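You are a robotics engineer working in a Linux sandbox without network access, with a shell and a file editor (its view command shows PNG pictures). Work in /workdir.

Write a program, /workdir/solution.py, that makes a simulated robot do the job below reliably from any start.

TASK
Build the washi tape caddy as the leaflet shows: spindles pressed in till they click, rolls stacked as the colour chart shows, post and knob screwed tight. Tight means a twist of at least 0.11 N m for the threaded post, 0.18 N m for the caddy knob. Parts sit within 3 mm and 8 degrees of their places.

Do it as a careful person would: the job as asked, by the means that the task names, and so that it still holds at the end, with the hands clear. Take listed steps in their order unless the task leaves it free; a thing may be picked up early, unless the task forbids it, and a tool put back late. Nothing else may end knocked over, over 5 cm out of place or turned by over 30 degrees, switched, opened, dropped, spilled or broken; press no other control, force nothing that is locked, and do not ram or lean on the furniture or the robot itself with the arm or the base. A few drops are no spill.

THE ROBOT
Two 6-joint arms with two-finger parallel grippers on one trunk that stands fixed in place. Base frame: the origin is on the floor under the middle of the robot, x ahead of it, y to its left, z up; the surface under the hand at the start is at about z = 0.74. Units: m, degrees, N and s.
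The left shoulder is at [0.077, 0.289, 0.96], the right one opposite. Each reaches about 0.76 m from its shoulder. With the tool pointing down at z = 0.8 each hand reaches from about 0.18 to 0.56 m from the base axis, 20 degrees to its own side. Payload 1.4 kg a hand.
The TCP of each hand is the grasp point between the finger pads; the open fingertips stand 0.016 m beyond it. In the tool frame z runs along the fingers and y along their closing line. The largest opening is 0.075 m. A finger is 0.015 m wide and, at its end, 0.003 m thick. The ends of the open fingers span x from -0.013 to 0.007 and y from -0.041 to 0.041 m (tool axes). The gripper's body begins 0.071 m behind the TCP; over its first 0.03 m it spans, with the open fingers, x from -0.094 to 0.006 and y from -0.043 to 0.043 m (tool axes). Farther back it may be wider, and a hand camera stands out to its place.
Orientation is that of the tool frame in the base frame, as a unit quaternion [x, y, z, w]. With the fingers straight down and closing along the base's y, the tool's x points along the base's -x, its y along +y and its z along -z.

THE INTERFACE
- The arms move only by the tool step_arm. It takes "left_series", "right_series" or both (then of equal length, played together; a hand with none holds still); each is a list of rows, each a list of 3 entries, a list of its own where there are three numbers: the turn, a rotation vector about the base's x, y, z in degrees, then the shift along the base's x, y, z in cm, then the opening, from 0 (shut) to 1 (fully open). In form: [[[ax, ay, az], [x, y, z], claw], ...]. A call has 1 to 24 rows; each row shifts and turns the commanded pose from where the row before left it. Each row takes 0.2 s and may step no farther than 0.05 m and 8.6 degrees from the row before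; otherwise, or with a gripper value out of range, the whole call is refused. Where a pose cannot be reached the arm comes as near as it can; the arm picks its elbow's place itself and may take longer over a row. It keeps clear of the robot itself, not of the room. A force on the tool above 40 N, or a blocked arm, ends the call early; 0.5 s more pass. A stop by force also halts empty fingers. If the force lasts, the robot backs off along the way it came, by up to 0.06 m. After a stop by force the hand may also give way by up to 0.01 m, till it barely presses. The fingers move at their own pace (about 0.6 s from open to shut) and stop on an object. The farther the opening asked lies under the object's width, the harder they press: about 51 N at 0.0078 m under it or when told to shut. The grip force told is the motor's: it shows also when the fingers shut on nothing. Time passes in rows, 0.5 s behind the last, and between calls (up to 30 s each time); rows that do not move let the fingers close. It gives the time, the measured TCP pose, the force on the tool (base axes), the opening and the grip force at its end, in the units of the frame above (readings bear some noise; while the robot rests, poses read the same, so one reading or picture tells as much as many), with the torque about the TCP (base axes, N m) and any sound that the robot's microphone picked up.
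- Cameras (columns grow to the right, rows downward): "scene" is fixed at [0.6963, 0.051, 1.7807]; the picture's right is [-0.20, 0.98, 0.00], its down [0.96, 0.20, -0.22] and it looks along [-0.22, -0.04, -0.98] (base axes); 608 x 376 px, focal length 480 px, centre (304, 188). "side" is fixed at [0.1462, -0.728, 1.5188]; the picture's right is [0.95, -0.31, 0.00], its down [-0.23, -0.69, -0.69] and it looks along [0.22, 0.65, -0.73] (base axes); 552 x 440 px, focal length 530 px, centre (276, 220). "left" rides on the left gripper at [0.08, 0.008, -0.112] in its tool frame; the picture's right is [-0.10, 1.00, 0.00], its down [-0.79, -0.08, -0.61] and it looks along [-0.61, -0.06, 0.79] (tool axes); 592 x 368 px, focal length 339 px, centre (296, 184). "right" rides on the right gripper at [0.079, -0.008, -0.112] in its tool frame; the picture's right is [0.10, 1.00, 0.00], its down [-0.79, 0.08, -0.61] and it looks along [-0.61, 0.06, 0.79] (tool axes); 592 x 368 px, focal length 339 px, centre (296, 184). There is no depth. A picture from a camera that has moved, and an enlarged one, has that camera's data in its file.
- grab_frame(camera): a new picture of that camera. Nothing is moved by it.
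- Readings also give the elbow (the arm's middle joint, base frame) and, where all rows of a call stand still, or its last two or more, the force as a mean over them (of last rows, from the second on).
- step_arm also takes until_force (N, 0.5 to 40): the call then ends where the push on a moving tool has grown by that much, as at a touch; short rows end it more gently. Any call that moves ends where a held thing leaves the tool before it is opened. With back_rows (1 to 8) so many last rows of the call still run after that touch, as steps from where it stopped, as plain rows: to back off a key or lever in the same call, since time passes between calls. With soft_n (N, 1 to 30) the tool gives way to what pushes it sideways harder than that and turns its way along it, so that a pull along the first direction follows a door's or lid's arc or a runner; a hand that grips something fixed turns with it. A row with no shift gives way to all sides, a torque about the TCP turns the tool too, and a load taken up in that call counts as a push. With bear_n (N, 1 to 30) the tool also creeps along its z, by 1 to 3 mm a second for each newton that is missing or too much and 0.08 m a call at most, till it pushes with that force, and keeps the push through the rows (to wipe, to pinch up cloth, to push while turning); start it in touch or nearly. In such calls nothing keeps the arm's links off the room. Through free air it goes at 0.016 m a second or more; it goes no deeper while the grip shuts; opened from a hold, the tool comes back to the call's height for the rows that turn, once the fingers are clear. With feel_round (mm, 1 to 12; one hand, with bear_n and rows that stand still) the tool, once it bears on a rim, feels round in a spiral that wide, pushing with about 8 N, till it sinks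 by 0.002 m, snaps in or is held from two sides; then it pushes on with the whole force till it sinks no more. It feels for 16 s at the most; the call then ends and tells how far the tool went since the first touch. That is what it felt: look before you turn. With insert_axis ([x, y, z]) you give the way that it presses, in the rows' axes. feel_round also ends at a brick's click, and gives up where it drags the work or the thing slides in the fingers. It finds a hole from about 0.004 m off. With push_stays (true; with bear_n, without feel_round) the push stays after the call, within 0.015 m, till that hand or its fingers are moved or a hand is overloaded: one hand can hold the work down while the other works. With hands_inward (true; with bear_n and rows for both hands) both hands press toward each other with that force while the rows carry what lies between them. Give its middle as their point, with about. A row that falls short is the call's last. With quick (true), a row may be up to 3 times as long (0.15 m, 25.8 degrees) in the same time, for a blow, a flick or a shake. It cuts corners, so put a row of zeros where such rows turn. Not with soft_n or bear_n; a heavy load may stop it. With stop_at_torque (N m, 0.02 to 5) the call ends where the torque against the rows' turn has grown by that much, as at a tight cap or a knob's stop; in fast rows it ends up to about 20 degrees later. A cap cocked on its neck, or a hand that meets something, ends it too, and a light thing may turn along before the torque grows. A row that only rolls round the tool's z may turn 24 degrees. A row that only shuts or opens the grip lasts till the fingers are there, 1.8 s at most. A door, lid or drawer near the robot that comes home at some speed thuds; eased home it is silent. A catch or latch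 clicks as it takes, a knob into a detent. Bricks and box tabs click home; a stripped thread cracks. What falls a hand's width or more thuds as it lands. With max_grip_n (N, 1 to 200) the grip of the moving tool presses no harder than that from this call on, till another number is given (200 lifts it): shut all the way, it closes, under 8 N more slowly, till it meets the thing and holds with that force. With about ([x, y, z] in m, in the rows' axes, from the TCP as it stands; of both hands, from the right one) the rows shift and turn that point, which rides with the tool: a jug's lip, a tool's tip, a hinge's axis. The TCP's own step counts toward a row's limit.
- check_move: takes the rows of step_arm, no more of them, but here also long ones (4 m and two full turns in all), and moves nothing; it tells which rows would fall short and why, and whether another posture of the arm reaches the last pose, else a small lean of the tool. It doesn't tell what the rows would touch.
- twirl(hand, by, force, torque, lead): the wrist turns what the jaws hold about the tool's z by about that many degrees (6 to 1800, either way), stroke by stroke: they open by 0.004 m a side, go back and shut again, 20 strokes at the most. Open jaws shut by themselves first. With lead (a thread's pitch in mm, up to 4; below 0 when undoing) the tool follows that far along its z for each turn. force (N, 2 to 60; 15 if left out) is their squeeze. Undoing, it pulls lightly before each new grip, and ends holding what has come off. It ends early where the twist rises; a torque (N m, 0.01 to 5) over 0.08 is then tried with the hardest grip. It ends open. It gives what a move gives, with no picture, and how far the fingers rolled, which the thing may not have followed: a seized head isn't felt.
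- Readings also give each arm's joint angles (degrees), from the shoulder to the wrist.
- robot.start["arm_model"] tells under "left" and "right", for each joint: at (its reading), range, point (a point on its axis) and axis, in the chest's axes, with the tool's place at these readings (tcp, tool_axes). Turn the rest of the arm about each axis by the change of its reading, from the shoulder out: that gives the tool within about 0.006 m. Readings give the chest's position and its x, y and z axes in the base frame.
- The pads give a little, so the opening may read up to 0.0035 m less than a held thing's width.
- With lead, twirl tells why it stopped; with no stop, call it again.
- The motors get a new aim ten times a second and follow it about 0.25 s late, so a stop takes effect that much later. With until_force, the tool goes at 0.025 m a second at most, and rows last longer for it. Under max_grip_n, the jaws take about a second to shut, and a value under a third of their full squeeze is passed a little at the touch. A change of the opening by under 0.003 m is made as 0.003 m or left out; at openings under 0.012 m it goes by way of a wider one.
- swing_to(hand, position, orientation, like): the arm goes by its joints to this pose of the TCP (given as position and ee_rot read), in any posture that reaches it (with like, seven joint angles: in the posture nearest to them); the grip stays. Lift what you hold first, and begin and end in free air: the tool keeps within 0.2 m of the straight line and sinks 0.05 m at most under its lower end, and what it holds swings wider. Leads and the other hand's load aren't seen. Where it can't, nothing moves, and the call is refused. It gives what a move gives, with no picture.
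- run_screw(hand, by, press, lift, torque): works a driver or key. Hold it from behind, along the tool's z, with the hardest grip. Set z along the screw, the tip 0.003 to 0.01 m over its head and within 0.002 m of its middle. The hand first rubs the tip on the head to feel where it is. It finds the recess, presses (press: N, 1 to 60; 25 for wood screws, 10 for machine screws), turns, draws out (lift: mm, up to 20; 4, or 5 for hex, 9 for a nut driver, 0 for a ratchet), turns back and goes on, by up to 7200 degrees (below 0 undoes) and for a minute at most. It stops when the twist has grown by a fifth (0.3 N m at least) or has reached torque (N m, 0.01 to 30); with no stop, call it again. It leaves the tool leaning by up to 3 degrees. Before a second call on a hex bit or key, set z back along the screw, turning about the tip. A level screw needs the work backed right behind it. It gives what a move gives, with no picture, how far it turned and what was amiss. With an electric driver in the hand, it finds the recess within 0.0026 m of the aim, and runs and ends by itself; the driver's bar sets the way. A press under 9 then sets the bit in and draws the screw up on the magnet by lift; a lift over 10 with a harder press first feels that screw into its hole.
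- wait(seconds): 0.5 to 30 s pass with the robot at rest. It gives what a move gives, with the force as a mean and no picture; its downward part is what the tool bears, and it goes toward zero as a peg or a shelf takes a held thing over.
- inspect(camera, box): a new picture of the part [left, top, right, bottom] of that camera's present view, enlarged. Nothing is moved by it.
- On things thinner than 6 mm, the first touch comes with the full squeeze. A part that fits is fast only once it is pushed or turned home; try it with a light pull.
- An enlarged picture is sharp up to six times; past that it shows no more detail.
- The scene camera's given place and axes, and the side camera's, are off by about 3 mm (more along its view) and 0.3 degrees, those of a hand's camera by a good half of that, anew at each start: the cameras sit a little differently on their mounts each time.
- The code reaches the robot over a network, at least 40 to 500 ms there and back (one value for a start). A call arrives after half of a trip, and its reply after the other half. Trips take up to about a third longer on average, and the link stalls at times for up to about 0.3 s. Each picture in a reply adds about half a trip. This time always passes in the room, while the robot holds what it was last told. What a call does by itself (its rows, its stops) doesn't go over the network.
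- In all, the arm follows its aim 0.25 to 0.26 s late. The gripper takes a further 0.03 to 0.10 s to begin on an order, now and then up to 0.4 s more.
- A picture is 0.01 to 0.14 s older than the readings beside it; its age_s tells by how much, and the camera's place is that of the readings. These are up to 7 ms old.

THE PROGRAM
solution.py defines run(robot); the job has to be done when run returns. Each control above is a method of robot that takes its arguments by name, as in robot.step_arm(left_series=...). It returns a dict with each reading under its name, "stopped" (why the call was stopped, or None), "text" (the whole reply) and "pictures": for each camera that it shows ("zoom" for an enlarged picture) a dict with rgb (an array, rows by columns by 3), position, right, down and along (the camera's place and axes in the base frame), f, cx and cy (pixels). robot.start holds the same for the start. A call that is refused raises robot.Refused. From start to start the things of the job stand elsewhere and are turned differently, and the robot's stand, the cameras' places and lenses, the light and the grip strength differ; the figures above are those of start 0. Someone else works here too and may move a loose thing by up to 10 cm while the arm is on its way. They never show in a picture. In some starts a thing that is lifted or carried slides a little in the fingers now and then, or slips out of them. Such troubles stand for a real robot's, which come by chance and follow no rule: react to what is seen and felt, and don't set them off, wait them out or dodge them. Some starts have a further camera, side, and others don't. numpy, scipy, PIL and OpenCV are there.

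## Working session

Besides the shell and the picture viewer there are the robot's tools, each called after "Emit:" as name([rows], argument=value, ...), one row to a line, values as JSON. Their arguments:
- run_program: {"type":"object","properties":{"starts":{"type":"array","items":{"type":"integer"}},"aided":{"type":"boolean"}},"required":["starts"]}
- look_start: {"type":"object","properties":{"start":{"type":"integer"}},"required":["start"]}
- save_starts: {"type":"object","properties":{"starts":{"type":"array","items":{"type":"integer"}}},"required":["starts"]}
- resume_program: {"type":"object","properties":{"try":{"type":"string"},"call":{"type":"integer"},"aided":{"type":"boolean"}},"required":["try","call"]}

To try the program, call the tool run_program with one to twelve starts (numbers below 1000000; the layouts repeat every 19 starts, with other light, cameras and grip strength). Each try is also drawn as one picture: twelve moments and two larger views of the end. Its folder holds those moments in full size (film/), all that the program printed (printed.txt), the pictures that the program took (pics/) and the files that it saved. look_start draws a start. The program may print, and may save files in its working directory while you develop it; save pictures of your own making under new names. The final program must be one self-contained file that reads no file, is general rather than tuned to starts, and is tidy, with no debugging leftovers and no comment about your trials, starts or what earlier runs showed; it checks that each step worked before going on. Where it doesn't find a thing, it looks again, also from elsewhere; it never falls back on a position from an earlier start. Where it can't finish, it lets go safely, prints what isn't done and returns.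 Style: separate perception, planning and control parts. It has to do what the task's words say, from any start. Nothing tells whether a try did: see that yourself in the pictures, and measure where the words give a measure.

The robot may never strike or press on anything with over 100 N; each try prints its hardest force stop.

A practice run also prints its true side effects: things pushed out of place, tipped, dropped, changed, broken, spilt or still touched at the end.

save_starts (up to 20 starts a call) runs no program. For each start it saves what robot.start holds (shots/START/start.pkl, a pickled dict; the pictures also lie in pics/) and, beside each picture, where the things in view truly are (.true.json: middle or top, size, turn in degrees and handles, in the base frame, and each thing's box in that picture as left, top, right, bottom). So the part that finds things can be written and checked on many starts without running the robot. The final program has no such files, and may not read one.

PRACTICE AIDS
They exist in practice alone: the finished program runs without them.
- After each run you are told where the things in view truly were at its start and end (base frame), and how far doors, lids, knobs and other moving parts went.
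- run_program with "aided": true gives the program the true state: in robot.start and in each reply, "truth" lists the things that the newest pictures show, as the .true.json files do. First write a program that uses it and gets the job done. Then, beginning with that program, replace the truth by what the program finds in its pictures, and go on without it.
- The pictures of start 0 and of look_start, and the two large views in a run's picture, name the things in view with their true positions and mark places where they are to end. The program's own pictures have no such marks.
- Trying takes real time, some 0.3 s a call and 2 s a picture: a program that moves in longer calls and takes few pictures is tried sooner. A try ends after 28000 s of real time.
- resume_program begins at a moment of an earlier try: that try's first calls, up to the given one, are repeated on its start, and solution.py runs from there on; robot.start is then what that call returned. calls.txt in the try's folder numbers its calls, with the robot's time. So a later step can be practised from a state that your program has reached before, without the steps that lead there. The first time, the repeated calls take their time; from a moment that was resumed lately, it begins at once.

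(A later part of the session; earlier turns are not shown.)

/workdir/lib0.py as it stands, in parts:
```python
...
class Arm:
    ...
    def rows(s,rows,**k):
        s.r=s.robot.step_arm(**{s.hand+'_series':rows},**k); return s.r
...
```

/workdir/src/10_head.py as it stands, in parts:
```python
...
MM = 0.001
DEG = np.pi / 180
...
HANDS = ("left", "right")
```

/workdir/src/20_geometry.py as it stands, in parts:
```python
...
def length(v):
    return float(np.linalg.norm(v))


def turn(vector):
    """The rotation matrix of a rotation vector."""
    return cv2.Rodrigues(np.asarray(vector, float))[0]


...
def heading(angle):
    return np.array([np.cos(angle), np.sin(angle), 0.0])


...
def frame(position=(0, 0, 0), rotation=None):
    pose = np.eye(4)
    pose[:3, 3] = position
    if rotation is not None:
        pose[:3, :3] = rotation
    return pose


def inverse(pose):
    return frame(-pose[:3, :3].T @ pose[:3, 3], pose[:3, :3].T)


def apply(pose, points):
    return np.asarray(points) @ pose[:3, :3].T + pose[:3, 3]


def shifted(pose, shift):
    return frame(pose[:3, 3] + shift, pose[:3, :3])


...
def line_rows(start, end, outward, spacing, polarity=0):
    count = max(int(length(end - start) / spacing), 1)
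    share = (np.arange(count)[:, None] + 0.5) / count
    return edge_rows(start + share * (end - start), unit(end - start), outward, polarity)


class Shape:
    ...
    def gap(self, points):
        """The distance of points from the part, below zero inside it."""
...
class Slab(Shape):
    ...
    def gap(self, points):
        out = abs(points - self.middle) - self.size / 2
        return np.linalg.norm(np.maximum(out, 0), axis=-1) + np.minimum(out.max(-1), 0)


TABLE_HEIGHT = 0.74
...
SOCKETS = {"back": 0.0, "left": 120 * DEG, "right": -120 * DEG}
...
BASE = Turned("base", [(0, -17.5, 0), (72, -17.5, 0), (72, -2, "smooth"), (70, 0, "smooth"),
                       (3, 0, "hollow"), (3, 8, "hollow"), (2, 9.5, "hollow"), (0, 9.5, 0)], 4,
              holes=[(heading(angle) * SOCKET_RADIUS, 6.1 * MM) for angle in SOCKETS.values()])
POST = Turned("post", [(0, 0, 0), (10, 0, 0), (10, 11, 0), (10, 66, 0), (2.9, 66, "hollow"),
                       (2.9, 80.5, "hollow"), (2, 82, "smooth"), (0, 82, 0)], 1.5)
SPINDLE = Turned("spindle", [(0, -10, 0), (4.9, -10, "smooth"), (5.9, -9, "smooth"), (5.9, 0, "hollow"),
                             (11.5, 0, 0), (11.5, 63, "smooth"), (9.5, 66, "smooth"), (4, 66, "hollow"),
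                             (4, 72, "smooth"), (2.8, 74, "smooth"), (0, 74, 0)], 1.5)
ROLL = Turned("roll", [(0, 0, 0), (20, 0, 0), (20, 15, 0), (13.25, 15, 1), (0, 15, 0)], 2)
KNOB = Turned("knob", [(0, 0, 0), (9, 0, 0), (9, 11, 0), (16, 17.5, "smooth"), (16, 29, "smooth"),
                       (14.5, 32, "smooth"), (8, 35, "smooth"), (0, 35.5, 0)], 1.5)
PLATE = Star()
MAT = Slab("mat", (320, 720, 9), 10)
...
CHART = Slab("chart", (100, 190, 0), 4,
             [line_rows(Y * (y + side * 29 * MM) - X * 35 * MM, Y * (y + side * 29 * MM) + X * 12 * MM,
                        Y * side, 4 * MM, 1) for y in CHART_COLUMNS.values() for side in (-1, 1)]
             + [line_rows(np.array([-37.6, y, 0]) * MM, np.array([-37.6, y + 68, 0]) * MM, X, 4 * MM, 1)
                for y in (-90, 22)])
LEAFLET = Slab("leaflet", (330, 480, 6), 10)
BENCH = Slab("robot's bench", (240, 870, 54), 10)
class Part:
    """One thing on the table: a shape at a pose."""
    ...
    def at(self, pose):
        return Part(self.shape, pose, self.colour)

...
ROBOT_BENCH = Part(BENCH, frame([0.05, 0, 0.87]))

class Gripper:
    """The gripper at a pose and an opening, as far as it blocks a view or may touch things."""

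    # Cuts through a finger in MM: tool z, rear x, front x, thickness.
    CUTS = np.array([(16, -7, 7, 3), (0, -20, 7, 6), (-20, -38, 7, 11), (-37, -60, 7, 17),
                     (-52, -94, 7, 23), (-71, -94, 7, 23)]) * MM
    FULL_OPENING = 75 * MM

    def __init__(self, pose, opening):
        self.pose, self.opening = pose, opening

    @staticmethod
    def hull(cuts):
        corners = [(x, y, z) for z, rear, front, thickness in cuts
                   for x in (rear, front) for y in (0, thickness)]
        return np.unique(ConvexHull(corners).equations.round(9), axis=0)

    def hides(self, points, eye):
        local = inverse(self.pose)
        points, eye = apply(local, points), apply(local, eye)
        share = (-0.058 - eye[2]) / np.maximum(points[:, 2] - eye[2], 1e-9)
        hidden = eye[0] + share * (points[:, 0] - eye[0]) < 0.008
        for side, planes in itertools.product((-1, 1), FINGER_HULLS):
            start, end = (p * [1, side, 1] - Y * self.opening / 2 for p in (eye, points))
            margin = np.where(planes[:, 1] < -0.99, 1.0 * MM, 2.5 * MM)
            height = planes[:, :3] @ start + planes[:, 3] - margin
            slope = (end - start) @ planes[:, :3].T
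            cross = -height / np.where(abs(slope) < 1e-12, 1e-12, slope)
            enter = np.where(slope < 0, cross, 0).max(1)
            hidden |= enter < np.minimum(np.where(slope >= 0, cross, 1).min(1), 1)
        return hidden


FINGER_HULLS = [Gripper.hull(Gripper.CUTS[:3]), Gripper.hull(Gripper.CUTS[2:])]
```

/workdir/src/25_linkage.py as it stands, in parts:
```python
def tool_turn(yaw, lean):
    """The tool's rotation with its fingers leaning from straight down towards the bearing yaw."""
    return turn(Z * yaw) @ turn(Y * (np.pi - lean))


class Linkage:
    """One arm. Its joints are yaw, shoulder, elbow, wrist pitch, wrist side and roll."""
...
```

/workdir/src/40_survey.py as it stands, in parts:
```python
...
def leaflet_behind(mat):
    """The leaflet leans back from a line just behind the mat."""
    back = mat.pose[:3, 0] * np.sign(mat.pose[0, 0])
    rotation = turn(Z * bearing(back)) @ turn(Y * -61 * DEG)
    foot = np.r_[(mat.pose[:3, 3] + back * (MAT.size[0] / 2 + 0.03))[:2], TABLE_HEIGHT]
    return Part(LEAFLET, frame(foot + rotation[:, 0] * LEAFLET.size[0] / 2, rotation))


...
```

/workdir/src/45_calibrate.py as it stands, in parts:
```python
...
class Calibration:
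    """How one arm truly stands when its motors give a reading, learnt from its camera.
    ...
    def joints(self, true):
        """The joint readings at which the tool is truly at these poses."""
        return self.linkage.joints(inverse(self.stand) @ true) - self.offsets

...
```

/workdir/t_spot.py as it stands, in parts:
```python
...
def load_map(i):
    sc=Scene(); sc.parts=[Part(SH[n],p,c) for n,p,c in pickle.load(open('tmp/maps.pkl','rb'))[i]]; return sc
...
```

```bash
cd /workdir
python3 - <<'E'
s=open('src/20_geometry.py').read()
a=s.index('class Gripper:')
s=s[:a]+'''class Gripper:
    """The gripper at a pose and an opening, as far as it blocks a view or may touch things."""

    # Cuts through a finger in MM: tool z, rear x, front x, thickness.
    CUTS = np.array([(16, -7, 5.5, 2.7), (0, -20, 6, 5.3), (-12, -31, 6, 7.5), (-37, -60, 6, 18),
                     (-55, -94, 6, 25.5), (-71, -94, 6, 25.5)]) * MM
    FULL_OPENING = 75 * MM

    def __init__(self, pose, opening):
        self.pose, self.opening = pose, opening

    @staticmethod
    def hull(cuts):
        corners = [(x, y, z) for z, rear, front, thickness in cuts
                   for x in (rear, front) for y in (0, thickness)]
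        return np.unique(ConvexHull(corners).equations.round(9), axis=0)

    @classmethod
    def balls(cls, opening):
        """Balls (x, y, z, radius) in the tool's frame that outline the whole hand."""
        balls = []
        for z in np.array([16, 10, 2, -6, -15, -26, -38, -55]) * MM:
            rear, front, thickness = (np.interp(-z, -cls.CUTS[:, 0], cls.CUTS[:, k]) for k in (1, 2, 3))
            for x in np.linspace(rear, front, 3 if z > -20 * MM else 5):
                for side, depth in itertools.product((-1, 1), (0, thickness)):
                    balls.append((x, side * (opening / 2 + depth), z, max(-z, 0) / 40))
        body = [(x, y, -82, 13) for x in np.linspace(-84, -4, 5) for y in (-33, 0, 33)]
        wrist = [(-44, 0, -115, 42), (-44, 0, -170, 52)]
        camera = [(15, 0, -115, 12), (35, 0, -115, 12), (55, 0, -115, 12), (83, -6, -116, 22), (83, 6, -116, 22)]
        return np.r_[balls, np.array(body + wrist + camera) * MM]

    def hides(self, points, eye):
        local = inverse(self.pose)
        points, eye = apply(local, points), apply(local, eye)
        share = (-0.058 - eye[2]) / np.maximum(points[:, 2] - eye[2], 1e-9)
        hidden = eye[0] + share * (points[:, 0] - eye[0]) < 0.008
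        for side, planes in itertools.product((-1, 1), FINGER_HULLS):
            start, end = (p * [1, side, 1] - Y * self.opening / 2 for p in (eye, points))
            margin = np.where(planes[:, 1] < -0.99, 0.6 * MM, 1.5 * MM)
            height = planes[:, :3] @ start + planes[:, 3] - margin
            slope = (end - start) @ planes[:, :3].T
            cross = -height / np.where(abs(slope) < 1e-12, 1e-12, slope)
            enter = np.where(slope < 0, cross, 0).max(1)
            hidden |= enter < np.minimum(np.where(slope >= 0, cross, 1).min(1), 1)
        return hidden


FINGER_HULLS = [Gripper.hull(Gripper.CUTS[:3]), Gripper.hull(Gripper.CUTS[2:])]


class Fingers(Shape):
    """The outline of the open fingers, as the hand's own camera sees it."""

    name = "fingers"
    middle, extent = np.zeros(3), 0.0

    def __init__(self, opening):
        self.rows = []
        for side in (-1, 1):
            inner, tip, bend, root = (np.array([x * MM, side * (opening / 2 + y * MM), z * MM]) for x, y, z in
                                      ((5.5, 0, 15.16), (5.5, 2.7, 15.16), (5.7, 7.4, -11.7), (5.9, 25.3, -54.7)))
            for start, end, outward, spacing in ((inner, tip, Z, 0.2), (tip, bend, Y * side, 1.5), (bend, root, Y * side, 2.5)):
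                self.rows.append(line_rows(start + 0.12 * (end - start), end - 0.12 * (end - start),
                                           outward, spacing * MM, 1))

    def edges(self, eye):
        return np.concatenate(self.rows)


'''
open('src/20_geometry.py','w').write(s)
E
cat > src/50_plan.py <<'E'
# ======================================================================================
# PLANNING
# ======================================================================================

class Grasps:
    """The ways to hold a shape, as poses of the tool in the shape's frame.

    Each may be turned about the shape's axis by any of the turns, which changes nothing
    for the shape.
    """

    def __init__(self, width, squeeze, points, pads, leans, turns):
        """points: (x, z, cost) on the shape; pads: (x, z, cost) on the fingers that meet there; in MM."""
        self.width, self.squeeze = width * MM, squeeze
        poses, costs = [], []
        for (x, z, point_cost), (pad_x, pad_z, pad_cost), lean in itertools.product(points, pads, leans):
            poses.append(frame(np.array([x, 0, z]) * MM, tool_turn(0, lean * DEG)) @ frame(np.array([-pad_x, 0, -pad_z]) * MM))
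            costs.append(point_cost + pad_cost + abs(lean) / 100)
        self.poses, self.costs = np.array(poses), np.array(costs)
        self.turns = np.array([frame(rotation=turn(Z * angle)) for angle in np.arange(turns) * 2 * np.pi / turns])


GRASPS = {
    ROLL: Grasps(40, 15, [(0, 9, 0), (0, 11, 0.6)], [(-1, 9, 0), (-1, 10.5, 0.1), (-1, 12, 0.2)], range(-30, 56, 5), 36),
    SPINDLE: Grasps(23, 45, [(0, 44, 0), (0, 54, 0.3), (0, 33, 0.3), (0, 22, 0.8)], [(-1, 8, 0), (-1, 10.5, 0.3)],
                    [*range(-75, -44, 10), *range(0, 76, 5)], 36),
    POST: Grasps(20, 45, [(0, 50, 0), (0, 36, 0.4)], [(-1, 4, 0), (-1, 11, 0.5)], [*range(-75, -44, 10), *range(0, 76, 5)], 36),
    KNOB: Grasps(32, 45, [(0, 23.5, 0)], [(-1, 3, 0), (-1, 8, 0.2)], [*range(-125, -24, 10), *range(0, 61, 5), *range(65, 126, 10)], 36),
    PLATE: Grasps(32, 30, [(32, 4.5, 0), (-32, 4.5, 0), (43, 4.5, 0.4), (-43, 4.5, 0.4)], [(-1, 10, 0), (-1, 13.5, 0.5)], range(-30, 56, 5), 3),
}


def room(balls, obstacles):
    """The least gap between the things about and each set of balls (x, y, z, radius).

    The surfaces that parts rest on count as a little farther: fingertips have to go near them.
    """
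    flat = balls.reshape(-1, 4)
    gaps = np.minimum(flat[:, 2] - flat[:, 3] - TABLE_HEIGHT + 2 * MM, 0.04)
    for part in obstacles:
        near = np.flatnonzero(((flat[:, :3] - part.middle) ** 2).sum(1) < (part.shape.extent + 0.04 + flat[:, 3]) ** 2)
        if len(near):
            allowance = 2 * MM * (part.shape in (MAT, CHART, BASE)) - 6 * MM * (part.shape in (BENCH, LEAFLET))
            gaps[near] = np.minimum(gaps[near], part.gap(flat[near, :3]) - flat[near, 3] + allowance)
    return gaps.reshape(balls.shape[:-1]).min(-1)


def placed(poses, balls):
    """Balls in the tool's frame, at each of the tool's poses."""
    points = balls[:, :3] @ np.swapaxes(poses[..., :3, :3], -1, -2) + poses[..., None, :3, 3]
    return np.concatenate([points, np.broadcast_to(balls[:, 3:], points.shape[:-1] + (1,))], -1)


def raised(poses, height):
    poses = poses.copy()
    poses[..., 2, 3] += height
    return poses


class Stances:
    """All poses from which one arm can hold a part where it is, and what each costs."""

    LEAST_SLACK, LEAST_ROOM = 2.5 * DEG, 3 * MM

    def __init__(self, calibration, part, obstacles, lift, margin, wanted=None):
        """The hand comes down by lift, its fingers open by margin on each side of the part."""
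        grasps = GRASPS[part.shape]
        turned = grasps.poses
        if part.shape is PLATE:
            turned = np.array([pose if pose[0, 3] > 0 else frame(rotation=turn(Z * np.pi)) @ pose for pose in turned])
        self.poses = part.pose @ grasps.turns[None] @ turned[:, None]
        slack = np.min([calibration.slack(calibration.joints(raised(self.poses, height)))
                        for height in (0, lift / 2, lift)], axis=0)
        usable = (slack > self.LEAST_SLACK) & (abs(self.poses[..., 2, 1]) < 0.45) & (self.poses[..., 2, 2] < -0.2)
        if wanted is not None:
            usable &= wanted[:, None]
        self.room = np.full(usable.shape, -1.0)
        balls = Gripper.balls(grasps.width + 2 * margin)
        obstacles = [other for other in obstacles if length(other.middle - part.middle) < 0.27 + other.shape.extent]
        self.room[usable] = room(placed(self.poses[usable], balls[abs(balls[:, 1]) < grasps.width / 2]), [part]) + 5 * MM
        for height in np.arange(0, lift, 16 * MM):
            self.room[usable] = np.minimum(self.room[usable], room(placed(raised(self.poses[usable], height), balls), obstacles))
            usable &= self.room > -4 * MM
        cramped = 1.5 * np.exp(-(self.room - self.LEAST_ROOM) / (2.5 * MM))
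        askew = (self.poses[..., 2, 1] / 0.3) ** 2
        self.costs = np.where(usable, np.minimum(cramped, 50) + 3 * np.exp(-slack / (6 * DEG)) + askew, np.inf)

    @property
    def best(self):
        """For each grasp, the cost of its best turn."""
        return self.costs.min(1)

    def pose(self, grasp):
        return self.poses[grasp, self.costs[grasp].argmin()]


E
cat > t_plan.py <<'E'
from t_spot import *
def cals(): return {h:Calibration(Linkage([.06,.3*g,.96]),np.eye(4)) for h,g in zip(HANDS,(1,-1))}
ST={'back':['black','brown','grey','white'],'left':['red','orange','yellow','pink'],'right':['purple','blue','teal','green']}
if __name__=='__main__':
  C=cals()
  for i in range(10):
    sc=load_map(i); B=sc.the(BASE).pose; B=frame(B[:3,3]); t=time.time()
    if not sc.all(POST): sc.parts.append(Part(POST,shifted(B,[.07,-.135,-.0175])))
    sock={k:B@frame(heading(a)*.045) for k,a in SOCKETS.items()}
    steps=[(sc.the(POST),B,.025)]+[(p,sock[k],.03) for p,k in zip(sc.all(SPINDLE),SOCKETS)]
    steps+=[(p,shifted(sock[k],Z*.015*n),.085-.015*n) for k in ST for n,c in enumerate(ST[k]) for p in sc.all(ROLL) if p.colour==c]
    steps+=[(sc.the(PLATE),shifted(B,Z*.066),.03),(sc.the(KNOB),shifted(B,Z*.074),.025)]
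    line=f'{i} {B[:2,3].round(2)} '
    for p,goal,lift in steps:
        obs=[q for q in sc.parts if q is not p]+[ROBOT_BENCH,leaflet_behind(sc.the(MAT))]; res=[]; info=''
        for h in HANDS:
            a=Stances(C[h],p,obs,.05,5*MM); b=Stances(C[h],p.at(goal),obs,lift,3*MM); c=a.best+b.best+GRASPS[p.shape].costs; g=c.argmin()
            res.append((c[g],h,np.degrees(np.arccos(-b.pose(g)[2,2])))); info+=f'{h[0]}{min(a.best.min(),99):.0f}>{min(b.best.min(),99):.0f}'
        c,h,l=min(res); line+=f'{p.name[:3]}:'+(f'{h[0]}{c:.1f}@{l:.0f} ' if c<8 else f'[{info}] '); p.pose=goal
    print(line,f'{time.time()-t:.0f}s')
E
python3 t_plan.py
```

```text
0 [ 0.53 -0.07] pos:r0.3@30 spi:[l99>0r99>0] spi:[l99>0r99>0] spi:l3.5@65 bla:r7.0@55 bro:r2.2@30 gre:r2.2@30 whi:r1.7@30 red:l2.0@30 ora:r2.0@30 yel:l2.1@30 pin:r1.9@20 pur:r1.1@0 blu:r1.3@0 tea:r1.3@0 gre:r1.5@0 pla:r1.3@30 kno:r0.5@25  49s
1 [0.49 0.03] pos:r0.3@30 spi:l2.8@70 spi:l1.6@45 spi:l2.1@65 bla:l2.4@25 bro:l2.0@25 gre:r2.2@35 whi:r2.2@35 red:l1.0@0 ora:l1.2@0 yel:l1.2@0 pin:l1.9@20 pur:r1.2@0 blu:r1.4@5 tea:l1.6@5 gre:l1.5@5 pla:r1.3@20 kno:r0.5@30  63s
2 [ 0.63 -0.06] pos:r0.6@55 spi:l4.3@75 spi:[l0>0r99>0] spi:l1.8@65 bla:[l0>99r99>20] bro:r5.0@50 gre:r3.2@55 whi:r3.1@55 red:l2.4@50 ora:r4.0@45 yel:l2.3@45 pin:r3.6@40 pur:r2.1@35 blu:r2.3@35 tea:r2.3@35 gre:[l0>1r99>1] pla:r2.0@50 kno:r0.6@50  22s
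3 [ 0.55 -0.07] pos:r0.4@30 spi:r3.3@45 spi:l1.6@45 spi:l1.1@60 bla:r6.9@30 bro:r2.2@35 gre:r2.3@35 whi:r1.9@35 red:r2.1@35 ora:r2.1@30 yel:l2.1@30 pin:r2.0@25 pur:r1.3@0 blu:r1.5@5 tea:r2.5@45 gre:r2.1@30 pla:r1.5@35 kno:r0.5@30  48s
4 [0.49 0.03] pos:r0.3@30 spi:l1.3@55 spi:[l99>0r99>0] spi:l1.2@45 bla:l2.7@25 bro:l2.3@25 gre:r2.4@35 whi:r3.0@35 red:l1.0@0 ora:l1.0@0 yel:l1.2@0 pin:r2.5@25 pur:r1.6@5 blu:r1.5@5 tea:l1.6@5 gre:l1.6@5 pla:r1.4@20 kno:l0.5@25  54s
5 [0.44 0.08] pos:r0.3@25 spi:l0.2@15 spi:l2.6@55 spi:[l99>0r99>0] bla:l1.3@0 bro:l1.4@5 gre:r2.5@30 whi:r2.2@30 red:l1.8@25 ora:l2.4@25 yel:l1.0@0 pin:l1.1@0 pur:l1.9@30 blu:r2.1@30 tea:l1.1@0 gre:l1.2@0 pla:r1.3@20 kno:l0.2@0  83s
6 [ 0.54 -0.07] pos:r0.3@30 spi:[l15>0r8>0] spi:r1.3@45 spi:l1.2@50 bla:[l0>13r99>5] bro:r2.3@35 gre:r2.3@30 whi:r2.6@30 red:l1.9@30 ora:r2.2@30 yel:l2.0@30 pin:r2.0@25 pur:r1.4@0 blu:r1.6@0 tea:r1.8@20 gre:r2.2@30 pla:r1.3@30 kno:r0.5@30  46s
7 [0.54 0.08] pos:r0.5@45 spi:r3.5@60 spi:l1.2@45 spi:l1.5@65 bla:l6.0@30 bro:l3.1@40 gre:l2.2@30 whi:r3.2@55 red:l1.1@0 ora:l1.4@0 yel:l1.3@5 pin:l1.9@20 pur:r2.3@30 blu:r2.5@30 tea:l1.9@25 gre:l1.9@20 pla:r1.9@35 kno:l0.5@30  40s
8 [ 0.59 -0.07] pos:r0.5@45 spi:l2.6@65 spi:[l1>0r99>0] spi:l1.6@65 bla:[l1>99r99>6] bro:r2.5@45 gre:r2.6@45 whi:r2.4@45 red:l2.3@40 ora:r2.4@40 yel:l2.4@40 pin:r2.3@30 pur:r1.8@25 blu:r1.7@25 tea:r2.1@30 gre:r2.0@25 pla:r1.6@45 kno:r0.6@40  35s
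9 [ 0.44 -0.02] pos:r0.2@15 spi:r1.7@45 spi:l4.9@75 bla:l1.8@20 bro:r2.3@25 gre:r2.1@25 whi:r1.8@5 ora:l0.7@0 yel:l1.0@0 pin:r2.1@30 pur:r1.2@0 blu:[l14>1r9>0] tea:r1.2@0 gre:l1.5@5 pla:r1.0@5 kno:r0.4@15  62s
```

```bash
cd /workdir && ls -la . src && wc -l src/*.py
```

```text
.:
total 164
drwxr-xr-x  8 agent agent  4096 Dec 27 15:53 .
drwxr-xr-x 22 root  root   4096 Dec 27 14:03 ..
-rwxr-xr-x  1 agent agent    62 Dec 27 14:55 build.sh
-rw-r--r--  1 agent agent  2177 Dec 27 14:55 calib1.py
-rw-r--r--  1 agent agent  2494 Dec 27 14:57 calib2.py
-rw-r--r--  1 agent agent  2078 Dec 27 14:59 calib3.py
-rw-r--r--  1 agent agent  2054 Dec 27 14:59 calib4.py
-rw-r--r--  1 agent agent  1024 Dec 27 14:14 dev.py
-rw-r--r--  1 agent agent  2176 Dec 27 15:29 devlib.py
-rw-r--r--  1 agent agent  1437 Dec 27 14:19 e2.py
-rw-r--r--  1 agent agent  1845 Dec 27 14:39 e3.py
-rw-r--r--  1 agent agent  1757 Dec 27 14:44 e4.py
-rw-r--r--  1 agent agent  2547 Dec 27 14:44 lib0.py
-rw-r--r--  1 agent agent   988 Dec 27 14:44 meas.py
-rw-r--r--  1 agent agent  4289 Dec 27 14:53 measure2.py
-rw-r--r--  1 agent agent   577 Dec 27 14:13 mont.py
drwxr-xr-x  2 agent agent  4096 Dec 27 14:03 pics
drwxr-xr-x 20 agent agent  4096 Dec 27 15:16 runs
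drwxr-xr-x 21 agent agent  4096 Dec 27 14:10 shots
-rw-r--r--  1 agent agent 28799 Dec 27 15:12 solution.py
drwxr-xr-x  2 agent agent  4096 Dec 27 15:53 src
drwxr-xr-x  3 agent agent  4096 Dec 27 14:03 start0
-rw-r--r--  1 agent agent  1456 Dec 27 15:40 t_cal.py
-rw-r--r--  1 agent agent  2553 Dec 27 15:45 t_cal2.py
-rw-r--r--  1 agent agent   904 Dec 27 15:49 t_cal3.py
-rw-r--r--  1 agent agent  2728 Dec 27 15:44 t_fing.py
-rw-r--r--  1 agent agent  1468 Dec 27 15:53 t_plan.py
-rw-r--r--  1 agent agent   368 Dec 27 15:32 t_show.py
-rw-r--r--  1 agent agent  1215 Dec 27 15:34 t_spot.py
-rw-r--r--  1 agent agent  1362 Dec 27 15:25 t_spot2.py
drwxr-xr-x  2 agent agent  4096 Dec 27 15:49 tmp
-rw-r--r--  1 agent agent  2991 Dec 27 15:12 x_collect.py

src:
total 84
drwxr-xr-x 2 agent agent  4096 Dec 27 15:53 .
drwxr-xr-x 8 agent agent  4096 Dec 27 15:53 ..
-rw-r--r-- 1 agent agent   702 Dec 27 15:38 10_head.py
-rw-r--r-- 1 agent agent 18175 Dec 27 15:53 20_geometry.py
-rw-r--r-- 1 agent agent  3367 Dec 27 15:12 25_linkage.py
-rw-r--r-- 1 agent agent  8837 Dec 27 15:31 30_fit.py
-rw-r--r-- 1 agent agent  6806 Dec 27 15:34 35_spot.py
-rw-r--r-- 1 agent agent 12110 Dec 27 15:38 40_survey.py
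-rw-r--r-- 1 agent agent  4886 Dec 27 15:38 45_calibrate.py
-rw-r--r-- 1 agent agent  5005 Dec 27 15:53 50_plan.py
   24 src/10_head.py
  420 src/20_geometry.py
   63 src/25_linkage.py
  189 src/30_fit.py
  120 src/35_spot.py
  229 src/40_survey.py
   95 src/45_calibrate.py
   96 src/50_plan.py
 1236 total
```

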